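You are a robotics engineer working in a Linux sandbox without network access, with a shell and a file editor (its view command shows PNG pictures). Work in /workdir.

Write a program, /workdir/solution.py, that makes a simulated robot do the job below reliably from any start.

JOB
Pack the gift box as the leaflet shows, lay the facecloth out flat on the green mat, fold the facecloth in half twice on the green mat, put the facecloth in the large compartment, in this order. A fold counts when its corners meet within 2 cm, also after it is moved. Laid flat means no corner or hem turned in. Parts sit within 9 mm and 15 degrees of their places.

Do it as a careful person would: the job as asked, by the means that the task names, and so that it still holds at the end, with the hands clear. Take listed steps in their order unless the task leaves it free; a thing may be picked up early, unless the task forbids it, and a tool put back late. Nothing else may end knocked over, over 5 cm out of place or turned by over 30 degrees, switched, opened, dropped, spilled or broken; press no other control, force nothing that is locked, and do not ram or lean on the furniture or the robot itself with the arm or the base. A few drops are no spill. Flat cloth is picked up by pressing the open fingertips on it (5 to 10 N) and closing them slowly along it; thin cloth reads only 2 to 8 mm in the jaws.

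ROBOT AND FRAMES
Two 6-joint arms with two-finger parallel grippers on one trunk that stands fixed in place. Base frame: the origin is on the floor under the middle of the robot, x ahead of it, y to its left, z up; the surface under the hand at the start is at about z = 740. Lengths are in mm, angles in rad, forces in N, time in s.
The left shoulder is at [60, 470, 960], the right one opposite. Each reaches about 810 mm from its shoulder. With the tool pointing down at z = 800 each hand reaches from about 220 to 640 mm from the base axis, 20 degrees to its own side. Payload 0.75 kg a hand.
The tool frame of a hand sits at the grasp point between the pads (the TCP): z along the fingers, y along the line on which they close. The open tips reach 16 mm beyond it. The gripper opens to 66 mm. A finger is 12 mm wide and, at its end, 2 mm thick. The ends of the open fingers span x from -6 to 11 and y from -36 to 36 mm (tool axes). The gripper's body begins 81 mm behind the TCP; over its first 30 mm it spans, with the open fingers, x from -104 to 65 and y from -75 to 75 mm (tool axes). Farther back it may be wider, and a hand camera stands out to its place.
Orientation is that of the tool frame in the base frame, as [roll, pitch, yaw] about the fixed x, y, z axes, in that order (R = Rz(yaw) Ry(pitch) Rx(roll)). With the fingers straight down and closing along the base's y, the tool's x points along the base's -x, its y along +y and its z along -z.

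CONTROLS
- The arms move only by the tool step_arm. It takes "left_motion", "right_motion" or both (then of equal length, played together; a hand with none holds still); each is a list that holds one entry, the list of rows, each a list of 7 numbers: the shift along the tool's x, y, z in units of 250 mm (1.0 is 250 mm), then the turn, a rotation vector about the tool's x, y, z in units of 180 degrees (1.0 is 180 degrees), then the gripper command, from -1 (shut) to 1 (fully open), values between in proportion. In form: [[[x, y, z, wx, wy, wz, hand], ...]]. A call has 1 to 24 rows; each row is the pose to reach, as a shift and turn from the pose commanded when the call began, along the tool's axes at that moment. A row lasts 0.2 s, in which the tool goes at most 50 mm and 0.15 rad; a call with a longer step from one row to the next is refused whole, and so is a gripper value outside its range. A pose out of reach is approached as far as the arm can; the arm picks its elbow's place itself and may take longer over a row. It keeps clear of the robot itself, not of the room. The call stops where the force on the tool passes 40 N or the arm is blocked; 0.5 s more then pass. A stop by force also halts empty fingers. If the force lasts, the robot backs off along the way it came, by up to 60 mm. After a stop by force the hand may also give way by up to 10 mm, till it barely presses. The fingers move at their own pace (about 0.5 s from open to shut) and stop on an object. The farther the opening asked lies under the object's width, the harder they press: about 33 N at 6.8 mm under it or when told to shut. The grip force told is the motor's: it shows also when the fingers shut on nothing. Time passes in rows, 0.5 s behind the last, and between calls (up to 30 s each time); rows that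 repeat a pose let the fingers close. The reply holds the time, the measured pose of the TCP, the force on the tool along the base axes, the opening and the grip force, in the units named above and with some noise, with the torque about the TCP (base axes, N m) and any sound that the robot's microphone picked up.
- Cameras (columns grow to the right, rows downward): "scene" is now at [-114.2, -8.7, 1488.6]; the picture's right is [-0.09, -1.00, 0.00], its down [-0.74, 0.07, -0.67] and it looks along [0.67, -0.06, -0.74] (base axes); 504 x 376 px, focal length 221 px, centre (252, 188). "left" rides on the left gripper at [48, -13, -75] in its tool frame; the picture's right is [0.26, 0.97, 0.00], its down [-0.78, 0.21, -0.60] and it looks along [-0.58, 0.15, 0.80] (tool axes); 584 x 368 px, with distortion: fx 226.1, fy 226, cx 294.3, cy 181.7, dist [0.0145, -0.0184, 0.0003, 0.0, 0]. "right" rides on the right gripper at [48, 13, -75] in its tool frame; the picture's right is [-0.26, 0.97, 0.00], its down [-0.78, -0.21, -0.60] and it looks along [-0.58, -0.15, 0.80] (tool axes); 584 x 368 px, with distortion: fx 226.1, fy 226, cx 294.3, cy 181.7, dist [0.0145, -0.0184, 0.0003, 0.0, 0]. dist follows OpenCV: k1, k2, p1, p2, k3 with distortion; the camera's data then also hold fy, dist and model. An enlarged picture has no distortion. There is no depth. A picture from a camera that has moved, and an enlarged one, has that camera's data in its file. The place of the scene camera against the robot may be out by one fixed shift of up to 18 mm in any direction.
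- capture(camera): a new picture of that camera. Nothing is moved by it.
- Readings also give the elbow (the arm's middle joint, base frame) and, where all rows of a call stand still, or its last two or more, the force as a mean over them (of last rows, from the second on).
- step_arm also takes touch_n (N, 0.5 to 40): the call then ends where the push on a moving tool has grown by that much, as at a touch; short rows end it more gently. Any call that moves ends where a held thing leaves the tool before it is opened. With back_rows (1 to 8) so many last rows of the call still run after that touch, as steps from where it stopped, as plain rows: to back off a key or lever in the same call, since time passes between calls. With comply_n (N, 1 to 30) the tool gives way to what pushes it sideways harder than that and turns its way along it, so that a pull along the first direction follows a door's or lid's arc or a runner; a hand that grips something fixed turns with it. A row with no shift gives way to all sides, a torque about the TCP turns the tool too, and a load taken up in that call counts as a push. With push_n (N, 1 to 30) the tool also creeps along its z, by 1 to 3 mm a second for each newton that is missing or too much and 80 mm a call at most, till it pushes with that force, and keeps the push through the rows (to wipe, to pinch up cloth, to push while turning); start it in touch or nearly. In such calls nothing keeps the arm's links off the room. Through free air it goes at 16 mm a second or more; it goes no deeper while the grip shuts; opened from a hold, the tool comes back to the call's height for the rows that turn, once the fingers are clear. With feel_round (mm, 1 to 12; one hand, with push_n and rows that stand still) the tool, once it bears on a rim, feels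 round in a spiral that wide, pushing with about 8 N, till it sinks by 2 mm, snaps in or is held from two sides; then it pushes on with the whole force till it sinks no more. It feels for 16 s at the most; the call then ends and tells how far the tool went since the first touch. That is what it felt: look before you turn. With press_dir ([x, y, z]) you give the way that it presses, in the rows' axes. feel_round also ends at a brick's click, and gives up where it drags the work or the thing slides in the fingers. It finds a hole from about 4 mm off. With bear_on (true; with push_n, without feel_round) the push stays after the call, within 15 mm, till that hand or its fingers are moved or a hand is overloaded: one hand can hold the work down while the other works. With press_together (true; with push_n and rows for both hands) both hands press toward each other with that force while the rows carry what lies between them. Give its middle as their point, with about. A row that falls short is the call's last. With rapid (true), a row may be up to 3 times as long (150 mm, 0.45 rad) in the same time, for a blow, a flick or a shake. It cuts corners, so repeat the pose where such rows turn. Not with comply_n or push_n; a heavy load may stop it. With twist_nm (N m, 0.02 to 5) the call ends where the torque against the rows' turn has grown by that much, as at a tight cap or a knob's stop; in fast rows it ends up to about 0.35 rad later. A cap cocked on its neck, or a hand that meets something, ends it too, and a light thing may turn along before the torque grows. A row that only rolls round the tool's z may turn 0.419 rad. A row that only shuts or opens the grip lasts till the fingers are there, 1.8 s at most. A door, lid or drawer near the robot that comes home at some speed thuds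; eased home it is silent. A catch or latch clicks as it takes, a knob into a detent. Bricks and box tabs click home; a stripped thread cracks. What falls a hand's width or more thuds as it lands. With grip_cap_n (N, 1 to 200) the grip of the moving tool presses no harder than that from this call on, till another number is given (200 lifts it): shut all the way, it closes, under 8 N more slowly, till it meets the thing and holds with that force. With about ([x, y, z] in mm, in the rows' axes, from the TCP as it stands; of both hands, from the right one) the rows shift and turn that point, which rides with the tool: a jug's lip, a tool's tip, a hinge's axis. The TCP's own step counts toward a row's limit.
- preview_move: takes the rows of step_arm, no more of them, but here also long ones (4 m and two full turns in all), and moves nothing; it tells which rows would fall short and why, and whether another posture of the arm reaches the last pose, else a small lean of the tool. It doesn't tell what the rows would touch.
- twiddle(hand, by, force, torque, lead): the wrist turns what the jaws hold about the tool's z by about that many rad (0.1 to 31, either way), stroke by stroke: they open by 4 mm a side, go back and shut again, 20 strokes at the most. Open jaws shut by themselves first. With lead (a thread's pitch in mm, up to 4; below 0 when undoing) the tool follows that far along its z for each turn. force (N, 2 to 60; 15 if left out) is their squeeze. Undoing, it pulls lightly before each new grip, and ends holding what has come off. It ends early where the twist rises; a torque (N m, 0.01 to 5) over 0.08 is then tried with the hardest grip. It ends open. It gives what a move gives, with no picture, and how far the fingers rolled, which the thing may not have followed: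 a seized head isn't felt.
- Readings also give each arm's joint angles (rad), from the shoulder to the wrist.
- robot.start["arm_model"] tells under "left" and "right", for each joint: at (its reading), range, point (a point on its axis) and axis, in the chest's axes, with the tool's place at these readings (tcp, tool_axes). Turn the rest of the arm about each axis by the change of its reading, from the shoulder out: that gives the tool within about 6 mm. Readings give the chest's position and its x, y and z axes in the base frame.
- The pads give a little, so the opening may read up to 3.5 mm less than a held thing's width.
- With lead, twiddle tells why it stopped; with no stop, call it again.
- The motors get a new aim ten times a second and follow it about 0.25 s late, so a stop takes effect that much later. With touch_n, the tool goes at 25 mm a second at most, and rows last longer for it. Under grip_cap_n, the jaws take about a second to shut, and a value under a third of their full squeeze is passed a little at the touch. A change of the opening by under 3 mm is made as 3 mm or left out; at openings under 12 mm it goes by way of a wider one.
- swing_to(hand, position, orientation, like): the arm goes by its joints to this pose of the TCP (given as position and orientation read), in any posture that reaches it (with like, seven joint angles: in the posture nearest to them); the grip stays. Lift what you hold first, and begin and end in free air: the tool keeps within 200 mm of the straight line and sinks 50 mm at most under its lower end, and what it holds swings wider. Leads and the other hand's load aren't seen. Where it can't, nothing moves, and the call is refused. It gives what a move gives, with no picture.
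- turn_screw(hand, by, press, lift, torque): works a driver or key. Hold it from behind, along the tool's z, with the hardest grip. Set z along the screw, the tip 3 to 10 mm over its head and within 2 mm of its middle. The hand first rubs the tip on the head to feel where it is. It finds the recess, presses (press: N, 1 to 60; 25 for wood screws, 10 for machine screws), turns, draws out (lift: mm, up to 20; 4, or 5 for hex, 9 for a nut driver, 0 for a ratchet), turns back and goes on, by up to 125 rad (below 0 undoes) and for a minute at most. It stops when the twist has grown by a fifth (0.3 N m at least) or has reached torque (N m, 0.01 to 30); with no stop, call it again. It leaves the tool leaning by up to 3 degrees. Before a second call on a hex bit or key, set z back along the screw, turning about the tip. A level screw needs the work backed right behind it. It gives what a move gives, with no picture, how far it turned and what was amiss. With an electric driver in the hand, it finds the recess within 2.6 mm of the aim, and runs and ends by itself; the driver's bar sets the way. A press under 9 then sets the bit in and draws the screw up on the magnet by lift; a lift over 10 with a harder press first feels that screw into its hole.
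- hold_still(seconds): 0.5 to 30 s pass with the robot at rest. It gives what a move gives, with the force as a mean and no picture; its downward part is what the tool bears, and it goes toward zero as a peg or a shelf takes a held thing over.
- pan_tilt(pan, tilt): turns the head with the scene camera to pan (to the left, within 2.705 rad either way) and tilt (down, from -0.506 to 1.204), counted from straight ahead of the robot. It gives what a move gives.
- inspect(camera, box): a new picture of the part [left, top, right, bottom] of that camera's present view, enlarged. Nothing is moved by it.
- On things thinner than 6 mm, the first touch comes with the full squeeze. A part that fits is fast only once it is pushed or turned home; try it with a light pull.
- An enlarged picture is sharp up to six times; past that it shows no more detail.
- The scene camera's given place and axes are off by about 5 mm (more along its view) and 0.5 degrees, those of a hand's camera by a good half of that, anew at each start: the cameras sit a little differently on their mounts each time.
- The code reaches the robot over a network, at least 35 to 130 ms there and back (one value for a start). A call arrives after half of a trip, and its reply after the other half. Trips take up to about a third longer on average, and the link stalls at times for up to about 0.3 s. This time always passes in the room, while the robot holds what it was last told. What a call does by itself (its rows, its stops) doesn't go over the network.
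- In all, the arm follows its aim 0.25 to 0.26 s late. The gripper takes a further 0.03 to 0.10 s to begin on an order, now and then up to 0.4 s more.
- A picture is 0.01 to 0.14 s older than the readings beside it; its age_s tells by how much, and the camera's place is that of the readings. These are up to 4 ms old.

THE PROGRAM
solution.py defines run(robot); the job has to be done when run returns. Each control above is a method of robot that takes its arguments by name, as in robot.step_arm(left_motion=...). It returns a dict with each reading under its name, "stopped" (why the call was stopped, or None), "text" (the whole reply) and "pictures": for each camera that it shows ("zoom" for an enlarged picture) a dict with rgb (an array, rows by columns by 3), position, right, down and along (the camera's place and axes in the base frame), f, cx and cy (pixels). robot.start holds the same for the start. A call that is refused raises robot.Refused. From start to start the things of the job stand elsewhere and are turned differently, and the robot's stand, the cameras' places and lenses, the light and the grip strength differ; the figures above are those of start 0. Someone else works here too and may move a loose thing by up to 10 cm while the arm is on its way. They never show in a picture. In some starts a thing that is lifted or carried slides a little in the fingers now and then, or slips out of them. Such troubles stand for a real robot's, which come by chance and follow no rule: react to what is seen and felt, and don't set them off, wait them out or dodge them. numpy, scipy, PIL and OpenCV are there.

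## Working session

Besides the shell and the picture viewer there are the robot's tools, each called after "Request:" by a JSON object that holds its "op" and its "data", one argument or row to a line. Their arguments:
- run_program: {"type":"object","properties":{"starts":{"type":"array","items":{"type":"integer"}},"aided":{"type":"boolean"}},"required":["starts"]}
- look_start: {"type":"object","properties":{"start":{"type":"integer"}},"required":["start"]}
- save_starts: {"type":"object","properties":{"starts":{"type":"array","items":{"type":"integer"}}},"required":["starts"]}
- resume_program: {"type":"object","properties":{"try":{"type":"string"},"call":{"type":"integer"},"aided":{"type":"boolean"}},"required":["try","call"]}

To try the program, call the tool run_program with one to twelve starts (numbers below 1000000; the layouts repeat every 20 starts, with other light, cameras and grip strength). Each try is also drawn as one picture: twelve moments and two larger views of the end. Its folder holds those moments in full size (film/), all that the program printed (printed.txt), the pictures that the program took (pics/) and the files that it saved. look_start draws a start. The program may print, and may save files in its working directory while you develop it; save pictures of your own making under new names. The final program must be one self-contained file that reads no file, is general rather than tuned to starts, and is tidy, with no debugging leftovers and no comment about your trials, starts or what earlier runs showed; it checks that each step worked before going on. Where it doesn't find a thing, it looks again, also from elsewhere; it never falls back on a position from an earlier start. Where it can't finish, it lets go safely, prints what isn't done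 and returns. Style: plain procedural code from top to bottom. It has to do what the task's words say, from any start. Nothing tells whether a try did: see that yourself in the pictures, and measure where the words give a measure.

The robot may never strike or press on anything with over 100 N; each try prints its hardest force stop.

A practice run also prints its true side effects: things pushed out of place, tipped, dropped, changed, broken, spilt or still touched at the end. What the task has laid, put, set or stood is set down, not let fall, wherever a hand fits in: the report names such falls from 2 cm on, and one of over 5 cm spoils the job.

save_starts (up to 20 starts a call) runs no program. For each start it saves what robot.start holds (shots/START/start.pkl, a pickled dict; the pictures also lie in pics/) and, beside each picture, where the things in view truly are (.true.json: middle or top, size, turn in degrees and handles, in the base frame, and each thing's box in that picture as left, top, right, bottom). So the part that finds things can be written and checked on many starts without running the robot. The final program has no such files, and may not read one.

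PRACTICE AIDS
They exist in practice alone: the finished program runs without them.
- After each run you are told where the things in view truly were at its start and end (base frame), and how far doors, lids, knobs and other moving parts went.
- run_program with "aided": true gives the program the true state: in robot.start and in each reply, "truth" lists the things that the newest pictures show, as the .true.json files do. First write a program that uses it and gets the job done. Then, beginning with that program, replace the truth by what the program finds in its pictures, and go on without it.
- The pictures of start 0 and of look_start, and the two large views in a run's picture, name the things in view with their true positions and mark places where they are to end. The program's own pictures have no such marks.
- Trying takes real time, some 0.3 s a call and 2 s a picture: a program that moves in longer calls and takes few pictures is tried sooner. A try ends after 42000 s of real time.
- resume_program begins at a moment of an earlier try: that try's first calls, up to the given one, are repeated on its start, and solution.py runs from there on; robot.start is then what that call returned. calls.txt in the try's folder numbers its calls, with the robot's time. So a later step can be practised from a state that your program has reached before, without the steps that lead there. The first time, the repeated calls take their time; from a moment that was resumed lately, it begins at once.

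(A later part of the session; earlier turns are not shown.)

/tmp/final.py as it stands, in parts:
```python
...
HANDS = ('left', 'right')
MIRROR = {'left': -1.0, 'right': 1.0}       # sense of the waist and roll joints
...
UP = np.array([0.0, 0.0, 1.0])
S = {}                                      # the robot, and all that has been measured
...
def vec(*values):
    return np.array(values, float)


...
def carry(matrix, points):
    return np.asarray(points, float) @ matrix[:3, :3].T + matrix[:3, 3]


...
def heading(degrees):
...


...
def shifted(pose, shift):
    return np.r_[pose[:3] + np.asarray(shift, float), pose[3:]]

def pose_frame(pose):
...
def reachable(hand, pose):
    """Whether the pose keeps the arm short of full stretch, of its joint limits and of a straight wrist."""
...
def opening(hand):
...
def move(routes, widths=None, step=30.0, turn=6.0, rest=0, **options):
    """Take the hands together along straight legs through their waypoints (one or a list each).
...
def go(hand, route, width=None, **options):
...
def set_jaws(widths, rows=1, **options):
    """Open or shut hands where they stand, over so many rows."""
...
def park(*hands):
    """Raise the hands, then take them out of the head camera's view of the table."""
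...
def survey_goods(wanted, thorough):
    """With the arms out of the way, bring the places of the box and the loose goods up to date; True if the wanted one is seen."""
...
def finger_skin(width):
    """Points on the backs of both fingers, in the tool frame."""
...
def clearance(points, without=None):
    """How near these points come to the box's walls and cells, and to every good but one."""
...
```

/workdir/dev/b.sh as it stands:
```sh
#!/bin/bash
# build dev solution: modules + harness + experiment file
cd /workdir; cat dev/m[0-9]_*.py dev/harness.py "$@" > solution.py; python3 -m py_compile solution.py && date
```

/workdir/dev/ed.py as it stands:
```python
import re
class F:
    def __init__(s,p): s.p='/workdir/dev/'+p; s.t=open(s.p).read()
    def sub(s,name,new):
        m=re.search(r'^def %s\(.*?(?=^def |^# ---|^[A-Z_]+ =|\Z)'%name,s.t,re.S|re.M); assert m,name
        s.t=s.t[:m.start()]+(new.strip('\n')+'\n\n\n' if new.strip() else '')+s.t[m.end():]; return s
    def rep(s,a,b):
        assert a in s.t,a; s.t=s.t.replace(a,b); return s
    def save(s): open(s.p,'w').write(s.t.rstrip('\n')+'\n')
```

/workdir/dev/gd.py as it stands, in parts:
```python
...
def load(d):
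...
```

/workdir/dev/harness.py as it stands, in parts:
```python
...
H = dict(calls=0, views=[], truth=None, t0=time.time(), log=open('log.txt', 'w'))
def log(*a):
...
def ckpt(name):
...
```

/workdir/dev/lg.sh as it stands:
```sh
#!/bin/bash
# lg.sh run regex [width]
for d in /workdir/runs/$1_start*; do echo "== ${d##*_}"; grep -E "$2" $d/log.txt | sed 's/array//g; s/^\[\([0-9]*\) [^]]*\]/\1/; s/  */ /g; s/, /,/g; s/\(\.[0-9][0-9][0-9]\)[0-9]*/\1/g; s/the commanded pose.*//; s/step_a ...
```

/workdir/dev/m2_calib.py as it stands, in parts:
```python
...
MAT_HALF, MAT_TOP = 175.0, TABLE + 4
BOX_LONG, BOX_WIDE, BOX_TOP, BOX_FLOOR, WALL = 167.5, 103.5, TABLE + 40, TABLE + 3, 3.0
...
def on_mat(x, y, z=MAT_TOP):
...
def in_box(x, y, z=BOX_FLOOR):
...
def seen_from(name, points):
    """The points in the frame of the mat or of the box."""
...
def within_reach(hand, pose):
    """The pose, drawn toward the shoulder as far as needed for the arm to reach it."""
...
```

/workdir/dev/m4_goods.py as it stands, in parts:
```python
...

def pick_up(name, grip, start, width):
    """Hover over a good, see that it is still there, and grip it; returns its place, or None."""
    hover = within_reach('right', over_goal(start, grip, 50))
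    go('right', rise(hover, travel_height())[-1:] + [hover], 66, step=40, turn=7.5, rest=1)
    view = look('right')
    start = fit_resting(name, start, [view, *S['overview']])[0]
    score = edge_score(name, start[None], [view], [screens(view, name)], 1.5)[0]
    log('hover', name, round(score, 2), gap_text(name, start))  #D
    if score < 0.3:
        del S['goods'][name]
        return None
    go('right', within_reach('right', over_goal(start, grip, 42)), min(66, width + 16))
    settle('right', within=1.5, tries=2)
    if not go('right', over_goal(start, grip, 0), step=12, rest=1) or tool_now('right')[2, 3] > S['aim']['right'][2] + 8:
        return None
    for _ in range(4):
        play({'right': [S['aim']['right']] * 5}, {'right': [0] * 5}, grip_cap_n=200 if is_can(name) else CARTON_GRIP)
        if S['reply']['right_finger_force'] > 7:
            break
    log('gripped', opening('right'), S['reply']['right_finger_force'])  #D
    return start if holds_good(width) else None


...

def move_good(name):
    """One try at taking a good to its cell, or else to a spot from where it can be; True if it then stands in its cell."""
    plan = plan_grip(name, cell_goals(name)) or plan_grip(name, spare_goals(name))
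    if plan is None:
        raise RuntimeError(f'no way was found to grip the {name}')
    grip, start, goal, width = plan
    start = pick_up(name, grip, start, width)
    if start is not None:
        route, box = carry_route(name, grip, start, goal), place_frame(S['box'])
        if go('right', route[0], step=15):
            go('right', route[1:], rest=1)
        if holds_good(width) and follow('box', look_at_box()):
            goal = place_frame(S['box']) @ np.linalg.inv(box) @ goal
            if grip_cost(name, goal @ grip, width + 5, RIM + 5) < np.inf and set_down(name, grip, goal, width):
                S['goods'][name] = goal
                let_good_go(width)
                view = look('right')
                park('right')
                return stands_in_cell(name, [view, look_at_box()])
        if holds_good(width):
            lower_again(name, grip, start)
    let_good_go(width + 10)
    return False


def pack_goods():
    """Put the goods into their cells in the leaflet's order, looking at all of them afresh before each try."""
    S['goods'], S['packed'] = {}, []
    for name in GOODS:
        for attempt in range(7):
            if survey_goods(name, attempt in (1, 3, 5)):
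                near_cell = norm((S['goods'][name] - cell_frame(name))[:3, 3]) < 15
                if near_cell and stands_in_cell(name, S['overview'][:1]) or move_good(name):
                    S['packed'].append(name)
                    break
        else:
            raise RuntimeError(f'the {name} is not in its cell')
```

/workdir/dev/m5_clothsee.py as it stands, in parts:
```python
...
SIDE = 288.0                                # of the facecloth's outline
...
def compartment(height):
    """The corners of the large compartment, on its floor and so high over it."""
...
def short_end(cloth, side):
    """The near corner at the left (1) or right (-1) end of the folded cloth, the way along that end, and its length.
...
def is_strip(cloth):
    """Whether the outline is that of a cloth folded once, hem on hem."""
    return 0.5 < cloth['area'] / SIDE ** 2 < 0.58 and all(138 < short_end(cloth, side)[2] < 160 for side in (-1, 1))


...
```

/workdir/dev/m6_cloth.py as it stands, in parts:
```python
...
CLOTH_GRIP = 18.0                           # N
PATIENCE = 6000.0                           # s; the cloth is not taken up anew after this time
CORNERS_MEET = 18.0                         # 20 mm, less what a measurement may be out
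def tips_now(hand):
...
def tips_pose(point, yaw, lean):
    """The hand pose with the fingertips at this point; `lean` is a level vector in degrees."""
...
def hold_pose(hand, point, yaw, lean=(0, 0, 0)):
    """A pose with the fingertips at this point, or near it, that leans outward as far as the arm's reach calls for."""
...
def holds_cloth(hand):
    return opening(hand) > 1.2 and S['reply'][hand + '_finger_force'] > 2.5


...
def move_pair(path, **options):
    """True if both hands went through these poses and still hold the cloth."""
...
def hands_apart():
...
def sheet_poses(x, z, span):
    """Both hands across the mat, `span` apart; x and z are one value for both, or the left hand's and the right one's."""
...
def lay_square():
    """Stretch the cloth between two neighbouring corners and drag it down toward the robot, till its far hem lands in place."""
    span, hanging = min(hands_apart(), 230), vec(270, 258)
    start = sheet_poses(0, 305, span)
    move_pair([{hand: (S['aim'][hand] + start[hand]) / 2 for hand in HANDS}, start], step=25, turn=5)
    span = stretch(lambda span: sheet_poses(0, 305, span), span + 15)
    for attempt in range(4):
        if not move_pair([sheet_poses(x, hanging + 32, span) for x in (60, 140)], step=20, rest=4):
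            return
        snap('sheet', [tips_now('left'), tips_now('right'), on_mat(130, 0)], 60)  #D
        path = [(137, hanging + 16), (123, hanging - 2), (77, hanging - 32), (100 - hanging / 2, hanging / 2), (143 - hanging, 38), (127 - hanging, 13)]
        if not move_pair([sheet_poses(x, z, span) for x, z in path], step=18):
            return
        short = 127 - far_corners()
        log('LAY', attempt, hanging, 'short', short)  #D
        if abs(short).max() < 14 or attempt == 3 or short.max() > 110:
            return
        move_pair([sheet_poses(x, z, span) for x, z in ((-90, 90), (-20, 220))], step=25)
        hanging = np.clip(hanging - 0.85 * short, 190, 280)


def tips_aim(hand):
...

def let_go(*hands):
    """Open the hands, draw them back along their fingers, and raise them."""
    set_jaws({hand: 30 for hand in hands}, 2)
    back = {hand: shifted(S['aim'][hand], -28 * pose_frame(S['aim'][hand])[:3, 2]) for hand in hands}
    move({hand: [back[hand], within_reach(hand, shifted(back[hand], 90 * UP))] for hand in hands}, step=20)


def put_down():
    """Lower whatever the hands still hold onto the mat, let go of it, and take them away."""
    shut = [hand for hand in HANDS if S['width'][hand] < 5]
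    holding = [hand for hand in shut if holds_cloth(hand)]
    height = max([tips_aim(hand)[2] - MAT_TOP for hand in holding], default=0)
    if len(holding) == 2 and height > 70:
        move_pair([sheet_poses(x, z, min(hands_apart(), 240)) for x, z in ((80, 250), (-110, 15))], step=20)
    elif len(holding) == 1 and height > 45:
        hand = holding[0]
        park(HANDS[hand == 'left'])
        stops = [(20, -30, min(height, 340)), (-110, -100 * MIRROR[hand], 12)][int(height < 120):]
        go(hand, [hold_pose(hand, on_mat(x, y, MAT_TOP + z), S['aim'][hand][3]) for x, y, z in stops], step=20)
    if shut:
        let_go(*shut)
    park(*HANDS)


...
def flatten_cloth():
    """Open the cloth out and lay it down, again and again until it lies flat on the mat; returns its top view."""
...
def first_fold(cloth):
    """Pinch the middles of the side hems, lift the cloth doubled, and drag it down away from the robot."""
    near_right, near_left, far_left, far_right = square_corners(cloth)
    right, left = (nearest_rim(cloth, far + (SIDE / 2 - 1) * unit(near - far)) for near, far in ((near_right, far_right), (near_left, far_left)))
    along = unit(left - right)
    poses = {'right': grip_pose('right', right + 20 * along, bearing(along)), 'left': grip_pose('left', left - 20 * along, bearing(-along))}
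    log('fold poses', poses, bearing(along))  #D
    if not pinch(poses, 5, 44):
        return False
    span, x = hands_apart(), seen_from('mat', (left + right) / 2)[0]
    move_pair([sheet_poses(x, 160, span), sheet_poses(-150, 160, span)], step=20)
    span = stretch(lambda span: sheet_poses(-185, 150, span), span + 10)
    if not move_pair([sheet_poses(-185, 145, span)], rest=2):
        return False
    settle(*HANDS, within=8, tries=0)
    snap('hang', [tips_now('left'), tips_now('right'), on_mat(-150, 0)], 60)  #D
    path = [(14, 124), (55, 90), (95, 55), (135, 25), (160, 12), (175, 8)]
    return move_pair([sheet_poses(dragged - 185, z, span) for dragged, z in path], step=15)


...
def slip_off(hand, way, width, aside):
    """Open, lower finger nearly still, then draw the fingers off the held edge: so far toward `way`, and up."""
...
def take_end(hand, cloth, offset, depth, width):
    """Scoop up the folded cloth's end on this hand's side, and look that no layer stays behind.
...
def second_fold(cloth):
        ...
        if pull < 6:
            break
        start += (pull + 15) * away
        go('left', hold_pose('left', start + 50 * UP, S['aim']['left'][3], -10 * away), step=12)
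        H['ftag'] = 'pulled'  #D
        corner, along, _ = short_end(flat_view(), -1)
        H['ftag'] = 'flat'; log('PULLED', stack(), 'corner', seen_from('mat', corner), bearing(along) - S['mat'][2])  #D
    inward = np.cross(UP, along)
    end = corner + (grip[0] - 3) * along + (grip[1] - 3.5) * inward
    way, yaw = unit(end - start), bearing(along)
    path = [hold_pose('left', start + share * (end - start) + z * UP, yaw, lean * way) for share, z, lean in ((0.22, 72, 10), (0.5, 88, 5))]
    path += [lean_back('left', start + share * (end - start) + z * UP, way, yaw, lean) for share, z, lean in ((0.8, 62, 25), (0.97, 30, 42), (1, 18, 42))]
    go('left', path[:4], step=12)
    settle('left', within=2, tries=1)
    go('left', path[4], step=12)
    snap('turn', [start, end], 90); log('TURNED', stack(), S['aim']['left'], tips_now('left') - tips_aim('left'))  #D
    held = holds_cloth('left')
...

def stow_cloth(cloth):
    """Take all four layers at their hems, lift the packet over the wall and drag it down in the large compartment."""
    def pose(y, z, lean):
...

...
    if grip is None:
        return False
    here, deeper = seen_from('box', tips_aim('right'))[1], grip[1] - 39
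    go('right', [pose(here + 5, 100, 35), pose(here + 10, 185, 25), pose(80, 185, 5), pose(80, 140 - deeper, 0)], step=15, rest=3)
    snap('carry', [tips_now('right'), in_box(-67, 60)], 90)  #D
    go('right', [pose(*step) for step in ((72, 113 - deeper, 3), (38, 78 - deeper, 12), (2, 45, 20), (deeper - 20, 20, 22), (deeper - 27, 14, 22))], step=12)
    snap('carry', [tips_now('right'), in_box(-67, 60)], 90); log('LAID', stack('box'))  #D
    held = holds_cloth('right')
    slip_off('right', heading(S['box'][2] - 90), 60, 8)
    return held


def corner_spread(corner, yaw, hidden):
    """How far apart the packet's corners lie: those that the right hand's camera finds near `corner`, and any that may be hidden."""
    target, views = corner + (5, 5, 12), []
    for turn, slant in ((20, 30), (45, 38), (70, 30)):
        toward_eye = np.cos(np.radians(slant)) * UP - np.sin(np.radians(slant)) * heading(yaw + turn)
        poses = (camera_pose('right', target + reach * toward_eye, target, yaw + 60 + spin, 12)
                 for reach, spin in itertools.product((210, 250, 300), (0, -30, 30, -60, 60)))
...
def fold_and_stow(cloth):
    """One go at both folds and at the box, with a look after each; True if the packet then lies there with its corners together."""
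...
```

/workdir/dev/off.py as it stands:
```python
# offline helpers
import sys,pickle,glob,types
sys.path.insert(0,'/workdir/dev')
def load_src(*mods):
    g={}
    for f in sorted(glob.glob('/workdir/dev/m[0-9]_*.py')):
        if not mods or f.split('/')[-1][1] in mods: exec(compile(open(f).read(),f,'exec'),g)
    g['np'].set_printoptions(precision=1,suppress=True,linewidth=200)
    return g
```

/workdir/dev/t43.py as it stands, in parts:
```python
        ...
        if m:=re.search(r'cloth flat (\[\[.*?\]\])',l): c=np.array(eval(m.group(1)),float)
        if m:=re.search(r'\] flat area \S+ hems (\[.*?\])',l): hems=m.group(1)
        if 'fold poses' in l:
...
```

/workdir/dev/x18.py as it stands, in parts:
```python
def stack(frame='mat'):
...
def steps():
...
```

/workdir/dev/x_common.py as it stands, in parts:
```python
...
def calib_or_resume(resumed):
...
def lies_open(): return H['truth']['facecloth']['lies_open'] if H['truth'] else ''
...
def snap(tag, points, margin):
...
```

```bash
cd /workdir; dev/lg.sh 050 'SMOOTH|\] flat area' 100 | sed 's/flat area //; s/hems.*bulge/b/; s/ mid.*flat//; s/True/T/; s/False/F/; s/open //' | awk '/^==/{printf "\n%s: ",$2; next} {if ($2=="SMOOTH") printf "(%s%s%s%s) ",substr($3,1,1),$4,$5,$6; else printf "%s%s ",$NF,($(NF-1)=="T"?"*":"")}'; echo; dev/lg.sh 050 'STOP|CLOSE' 120 | grep -v "held thing" | head -50
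```

```text
start0: 0.21 0.96 (r[-35.7-19.40.) 0.96 (r[-5.7-13.9) 0.98* 0.27 0.26 0.26 1.0* 0.27 0.34 0.99* 0.26 0.22 
start11: 
start13: 0.23 0.95 (r[-5.8-20.3) 0.97 1.0* 0.27 0.31 0.94 (l[-32.39.30.) 0.97 (l[-14.510.30.) 0.96 0.51 0.76 0.31 0.99* 0.51 0.27 0.29 
start15: 0.23 1.0* 0.26 0.23 0.43 0.54 0.58 0.77 0.85 0.42 0.98* 0.26 0.24 
start16: 0.23 1.0* 0.27 0.25 0.98* 0.52 1.0* 0.52 0.3 0.87 (r[-42.1-28.90.) 0.89 (r[-26.3-27.40.) 0.89 0.95 (r[-2.9-21.) 0.97* 0.27 0.29 
start17: 0.23 0.98* 0.53 0.38 1.0* 0.27 0.25 0.92 (r[-11.1-29.70.) 0.94 (r[-1.8-15.1) 0.94 0.89 (r[-51.8-21.10.) 0.93 (r[-26.-16.10.) 0.93 0.97* 0.26 0.24 
start19: 0.24 0.95 (l[-13.112.90.) 0.96 (r[-1.5-10.) 0.98* 0.54 0.85 0.86 0.94 (r[-5.6-22.) 0.96 (r[-4.-10.) 0.96 0.92 (r[-44.3-15.10.) 0.92 (r[-47.-6.60.) 0.92 0.84 0.86 
start2: 0.22 0.99 (r[0.9-14.6) 1.0* 0.26 0.2 0.44 0.99* 0.26 0.25 0.93 (r[-10.1-15.80.) 0.96 (r[-8.4-6.80.) 0.96 1.0* 0.26 0.19 
start3: 0.23 0.97 0.49 0.66 0.58 0.25 1.0* 0.26 0.25 1.0* 0.27 0.19 
start4: 0.23 0.5 1.0* 0.27 0.23 0.21 0.27 0.27 0.33 0.97* 0.26 0.18 0.23 
start6: 0.24 0.98* 0.27 0.2 0.27 0.33 0.93 0.99* 0.27 0.24 
start7: 0.23 0.97* 0.26 0.22 0.44 0.92 (r[-7.5-33.4) 0.93 (r[-8.8-12.8) 0.94 1.0* 0.26 0.32 0.98 (r[-2.-14.8) 0.99* 0.26 0.25 
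== start0
== start11
== start13
434 CLOSE right 4 [464.9 5.1 764.4 88.6 0.3 12. ] pinch
== start15
== start16
== start17
512 CLOSE right -8 [489.6 10. 764.6 83.1 2.5 20.8] pinch
517 CLOSE right -8 [489.6 10. 769.1 83.1 2.5 20.8] pinch
== start19
== start2
335 CLOSE right 2 [476.4 13.9 771.1 84.4 1.8 17.9] pinch
341 CLOSE right 2 [476.4 13.9 769.1 84.4 1.8 17.9] pinch
888 CLOSE right -4 [470.2 -4.4 757.9 89.2 0.2 12. ] pinch
894 CLOSE right 4 [470.2 -4.4 768.9 89.2 0.2 12. ] pinch
== start3
600 STOP row 13 (left hand): the arm was blocked; 
692 CLOSE right -6 [476.1 -6.2 757.9 87.5 0.5 12. ] pinch
891 CLOSE right -9 [485.3 0.3 764.6 84.6 1.7 17.9] pinch
896 CLOSE right -5 [485.3 0.3 769.1 84.6 1.7 17.9] pinch
== start4
609 STOP row 6 (left hand): the force on the tool passed its limit at 42 N (the readings are from after the stop); 
628 STOP row 2 (left hand): the force on the tool passed its limit at 47 N (the readings are from after the stop); 
962 STOP row 1 (left hand): the force on the tool passed its limit at 42 N (the readings are from after the stop); 
== start6
363 CLOSE right 1 [425.4 64.9 771.1 83.9 2.2 20.9] pinch
368 CLOSE right 4 [427.1 68.8 774.7 84. 2.5 21.7] pinch
556 STOP row 13 (left hand): the arm was blocked (hand on the other arm); 
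== start7
345 CLOSE right 3 [476.5 12. 771.1 91.1 -0.4 21. ] pinch
349 CLOSE right 3 [476.5 12. 769.1 91.1 -0.4 21. ] pinch
719 CLOSE right -6 [481.3 -0.9 764.6 91.5 -0.5 18. ] pinch
724 CLOSE right -5 [481.3 -0.9 769.1 91.5 -0.5 18. ] pinch
```

```bash
cd /workdir
cat runs/0{27,28,50}_start*/log.txt | grep '\] hover' | sed 's/.*hover //; s/  */ /g' | awk '{for(i=1;i<=NF;i++) if($i=="d"){print $(i-1), $0; break}}' | sort -n | cut -d' ' -f2- | head -24 | cut -c1-70
p(){ awk -v a=$2 -v b=$3 '{n=substr($1,2)+0} n>=a && n<=b' runs/050_start$1/log.txt | grep -vE '\] (cloth|mat|box) ' | sed 's/array//g; s/  */ /g; s/, /,/g; s/^\[\([0-9]*\) [^]]*\]/\1/' | cut -c1-150; echo; }; p 4 600 632; p 6 535 560; p 3 585 603
```

```text
coffee pack 0.02 d [-22. 31.4 21.2] y54 t95
coffee pack 0.04 d [-24.2 32.1 23.8] y57 t95
biscuit pack 0.1 d [-9. 0.4 34.2] y51 t90
biscuit pack 0.13 d [-12.3 6.4 30.7] y62 t90
soap pack 0.17 d [-0.5 1.3 1.1] y1 t0
coffee pack 0.2 d [-1.1 1.7 -0.1] y1 t0
coffee pack 0.24 d [-0.3 1.1 -0.6] y1 t0
coffee pack 0.26 d [ 0.1 0.8 -1.1] y2 t0
coffee pack 0.26 d [-0.1 0.9 -1.2] y2 t0
coffee pack 0.27 d [-0.1 0.8 -0.9] y2 t0
coffee pack 0.28 d [-0.3 0.9 -0.8] y2 t0
coffee pack 0.32 d [-0. 0.6 -0.8] y3 t0
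soap pack 0.35 d [ 0.7 -0.4 -0.7] y1 t0
soap pack 0.39 d [-0.8 -0.1 -1.4] y-0 t0
soap pack 0.4 d [ 0.2 -0.1 -1. ] y-1 t0
squid can 0.41 d [ 2. -1.1 -2.8] y0 t0
candle pack 0.43 d [ 0.2 -0.2 -1.1] y0 t0
soap pack 0.43 d [ 1.4 -0.5 -2.5] y-0 t0
candle pack 0.44 d [-0.1 -0.6 -0.6] y-1 t0
squid can 0.44 d [-0.1 -0.2 -1.2] y0 t0
squid can 0.44 d [-0.2 -0.6 -1.6] y0 t0
candle pack 0.45 d [-0.3 0.2 -1.1] y0 t0
meat loaf can 0.45 d [ 1.4 -1.1 -2.5] y0 t0
meat loaf can 0.45 d [-1.7 0.8 3.3] y0 t0
606 survey area 0.14 [([301,278],8.4,21),([378,219],9.8,24),([359,279],13.3,42),([342,115],20.9,74),([296,114],22.5,76)]
609 STOP step_arm stopped in row 6 (left hand): the force on the tool passed its limit at 42 N (the readings are from after the stop); the commanded p
609 pinch -> False {'right': (3.4,20.9,[242,52,64,235])}
618 flat area 0.307 hems [254.6 72.6 266.7 64. ] bulge 29 mid [-92.9 -40.9] flat False open 0.27
625 survey area 0.25 [([300,278],8.2,25),([279,78],9.1,10),([380,222],11.6,15),([354,286],11.7,35),([377,75],12.1,30)]
628 STOP step_arm stopped in row 2 (left hand): the force on the tool passed its limit at 47 N (the readings are from after the stop); the commanded p
628 pinch -> False {'left': (20.2,6.7,[16,203,205,12])}
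629 STOP step_arm stopped in row 1 (left hand): the held thing left the tool; the commanded pose is now the measured one

541 survey area 0.15 [([354,230],10.1,37),([389,133],11.5,36),([266,152],14.5,9),([296,50],20.9,35),([366,87],24.2,34)]
545 STOP step_arm stopped in row 1 (left hand): the held thing left the tool; the commanded pose is now the measured one
547 pinch 3 [(8.9,18.5,4.5,13.1)]
549 pinch -> True {'left': (8.6,17.9,[129,171,185,136]),'right': (2.7,16.7,[47,47,33,78])}
552 stretch 179.2931603228421 170.65548862342882
556 STOP step_arm stopped in row 13 (left hand): the arm was blocked (hand on the other arm); the commanded pose is now the measured one
556 lay_square -> {'left': (5.9,15.7,[129,212,233,78]),'right': (2.4,15.9,[129,48,36,149])}

591 tip [406. 26.9 889.6] residual 0.2522485306692036 ring 424
596 grab 1.3 18.0
596 take_lowest_corner -> True {'left': (4.7,16.4,[254,366,221,21]),'right': (1.3,18.0,[144,57,174,340])}
598 stretch 346.65453981136807 340.1288941588541
599 lay_tent -> False {'left': (4.6,15.1,[233,371,255,21]),'right': (1.2,17.1,[227,56,204,349])}
600 STOP step_arm stopped in row 13 (left hand): the arm was blocked; the commanded pose is now the measured one
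```

```bash
cd /workdir/dev; cat ../runs/0{49,50}_start*/log.txt | grep -oE '\] grab [0-9.]+' | cut -d' ' -f3 | sort -n | uniq -c | head -8 | tr '\n' ';'; echo; cat ../runs/050_start*/log.txt | grep -oE '\] stretch \S+ [0-9]+' | awk '$4<300{print $4}' | sort -n | tr '\n' ' '; echo
cat > t44.py <<'EOF'
from off import *
globals().update(load_src())
for s in (6,7,16):
    D=pickle.load(open(f'/workdir/runs/050_start{s}/ck_goods.pkl','rb'))[0]; S.update(D)
    gap=lambda P: round(distance.cdist(*(carry(pose_frame(P[h]),S['skin'][h]) for h in HANDS)).min())
    for body in ((0,0),(180,0),(0,180),(180,180)):
        S['body']=dict(zip(HANDS,body))
        if body[1]==0: print(s,body,[(span,min(gap(sheet_poses(x,z,span)) for x,z in ((0,305),(140,300),(77,230),(-30,130),(-140,13)))) for span in (175,200,220,240)])
    for lean in (50,60):
        print(lean,[(reachable('right',p:=tips_pose(in_box(-82,y,BOX_FLOOR+z),S['box'][2],lean*heading(S['box'][2]+90))),round(clearance(carry(pose_frame(p),np.r_[S['skin']['right'],finger_skin(9)])))) for y,z in ((320,100),(320,175),(60,175),(54,105),(25,75),(-21,48))])
EOF
python3 t44.py
```

```text
     15 0.0;      1 0.6;      1 1.0;      1 1.3;      2 1.5;      2 1.8;      1 2.0;      2 2.1;
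170 195 202 209 211 212 213 217 222 224 225 226 227 228 228 231 232 232 233 234 236 237 238 238 240 241 242 242 244 245 245 246 247 248 248 248 248 249 249 250 250 250 250 251 251 251 251 252 253 253 253 253 254 254 254 254 255 255 255 255 256 256 256 256 257 257 257 258 258 259 259 259 261 262 263 264 264 264 267 267 271 271 273 273 273 283 291 
6 (0, 0) [(175, 3), (200, 8), (220, 12), (240, 32)]
6 (180, 0) [(175, 6), (200, 13), (220, 33), (240, 53)]
50 [(True, 89), (True, 137), (True, 81), (True, 18), (True, 15), (True, 18)]
60 [(True, 80), (True, 116), (True, 60), (True, 15), (True, 15), (True, 11)]
7 (0, 0) [(175, 4), (200, 8), (220, 12), (240, 32)]
7 (180, 0) [(175, 5), (200, 13), (220, 32), (240, 52)]
50 [(True, 89), (True, 137), (True, 81), (True, 18), (True, 15), (True, 18)]
60 [(True, 80), (True, 116), (True, 60), (True, 15), (True, 15), (True, 11)]
16 (0, 0) [(175, 4), (200, 7), (220, 12), (240, 32)]
16 (180, 0) [(175, 4), (200, 13), (220, 33), (240, 53)]
50 [(True, 89), (True, 137), (True, 81), (True, 18), (True, 15), (True, 18)]
60 [(True, 80), (True, 116), (True, 60), (True, 15), (True, 15), (True, 11)]
```

```bash
cd /workdir/dev; cat > /tmp/e.py <<'EOF'
from ed import F
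f=F('m5_clothsee.py'); f.rep("138 < short_end(cloth, side)[2] < 160","130 < short_end(cloth, side)[2] < 160").save()
f=F('m6_cloth.py')
f.rep("opening(hand) > 1.2 and","opening(hand) > 0.8 and")
f.rep("(SIDE / 2 - 1) * unit","(SIDE / 2 + 2.5) * unit")
f.rep("(grip[0] - 3) * along","(grip[0] - 0.5) * along")
f.rep("PATIENCE = ","NARROW = 208.0                              # hands that hold a hem any nearer together may touch\nPATIENCE = ")
f.rep("span, hanging = min(hands_apart(), 230), vec(270, 258)","span, hanging = np.clip(hands_apart(), NARROW, 230), vec(270, 258)")
f.rep("""        if not move_pair([sheet_poses(x, hanging + 32, span) for x in (60, 140)], step=20, rest=4):""","""        if span < NARROW or not move_pair([sheet_poses(x, hanging + 32, span) for x in (60, 140)], step=20, rest=4):""")
f.sub('put_down','''
def put_down():
    """Lower whatever the hands still hold onto the mat, let go of it, and take them away."""
    holding = [hand for hand in HANDS if S['width'][hand] < 5 and holds_cloth(hand)]
    height = max([tips_aim(hand)[2] - MAT_TOP for hand in holding], default=0)
    if height > 45 and len(holding) == 2 and hands_apart() > NARROW:
        move_pair([sheet_poses(x, z, min(hands_apart(), 240)) for x, z in ((80, 250), (-110, 15))], step=20)
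    elif height > 45:
        hand, other = holding[-1], HANDS[holding[-1] == 'left']
        let_go(other)
        park(other)
        stops = [(20, -30, min(height, 340)), (-110, -100 * MIRROR[hand], 12)][int(height < 120):]
        go(hand, [hold_pose(hand, on_mat(x, y, MAT_TOP + z), S['aim'][hand][3]) for x, y, z in stops], step=20)
    let_go(*HANDS)
    park(*HANDS)
''')
f.sub('let_go','''
def let_go(*hands):
    """Open those of the hands that are shut, draw them back along their fingers, and raise them."""
    back = {hand: shifted(S['aim'][hand], -28 * pose_frame(S['aim'][hand])[:3, 2]) for hand in hands if S['width'][hand] < 5}
    if back:
        set_jaws({hand: 30 for hand in back}, 2)
        move({hand: [pose, within_reach(hand, shifted(pose, 90 * UP))] for hand, pose in back.items()}, step=20)
''')
f.sub('stow_cloth','''
def stow_cloth(cloth):
    """Take all four layers at their hems, lift the packet over the wall and drag it down in the large compartment.

    The fingers keep the lean at which they took hold until the packet lies, for bending it more would shear its layers.
    """
    def pose(y, z, lean=55):
        lean = H.get('lean', 55) if lean == 55 else lean  #D
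        return hold_pose('right', in_box(grip[0] - 135, y, BOX_FLOOR + z), S['box'][2], lean * heading(S['box'][2] + 90))

    grip = take_end('right', cloth, 53, 34, 50)
    if grip is None:
        return False
    here, deeper = seen_from('box', tips_aim('right'))[1], grip[1] - 39
    go('right', [pose(here + 5, 100), pose(here + 10, 180), pose(60, 180), pose(60, 135 - deeper)], step=15, rest=3)
    snap('carry', [tips_now('right'), in_box(-67, 60)], 90); log('HUNG', stack('box'), seen_from('box', tips_now('right')), grip)  #D
    go('right', [pose(54, 105 - deeper), pose(24, 75), pose(deeper - 16, 48)], step=12)
    snap('carry', [tips_now('right'), in_box(-67, 60)], 90); log('DRAGGED', steps())  #D
    go('right', [pose(deeper - 23, 27, 40), pose(deeper - 27, 14, 22)], step=12)
    snap('carry', [tips_now('right'), in_box(-67, 60)], 90); log('LAID', H.get('lean'), steps())  #D
    held = holds_cloth('right')
    slip_off('right', heading(S['box'][2] - 90), 60, 8)
    return held
''')
f.save()
f=F('m4_goods.py')
f.rep("def pick_up(name, grip, start, width):\n    \"\"\"Hover over a good, see that it is still there, and grip it; returns its place, or None.\"\"\"","def pick_up(name, grip, start, width, wary):\n    \"\"\"Hover over a good, see that it is still there, and grip it; returns its place, or None.\"\"\"")
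f.rep("if score < 0.3:\n        del","if score < (0.3 if wary else 0.15):\n        del")
f.rep("def move_good(name):","def move_good(name, wary):").rep("pick_up(name, grip, start, width)\n    if","pick_up(name, grip, start, width, wary)\n    if").rep("or move_good(name):","or move_good(name, attempt == 0):")
f.rep("range(7):\n            if survey_goods(name, attempt in (1, 3, 5))","range(10):\n            if survey_goods(name, attempt % 2 == 1)")
f.save()
EOF
PYTHONPATH=. python3 /tmp/e.py
cat > x23.py <<'EOF'
def experiment(resumed):
    calib_or_resume(resumed); H['limit'] = 2500; H['always'] = True; H['watch'] = True; out = []; odd = int(S['mat'][0]) % 2
    try:
        for k in range(9):
            H['lean'] = (52, 61)[(k + odd) % 2]
            cloth = flatten_cloth(); log('ACCEPT', lies_open(), stack()); ckpt('fine_%d' % H['calls']); out.append(int(fold_and_stow(cloth)))
            if time.time() - H['t0'] > 2100: break
    finally: print(out)
EOF
cd ..; dev/b.sh dev/x_common.py dev/x18.py dev/x23.py
```

```text
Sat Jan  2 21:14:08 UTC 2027
```

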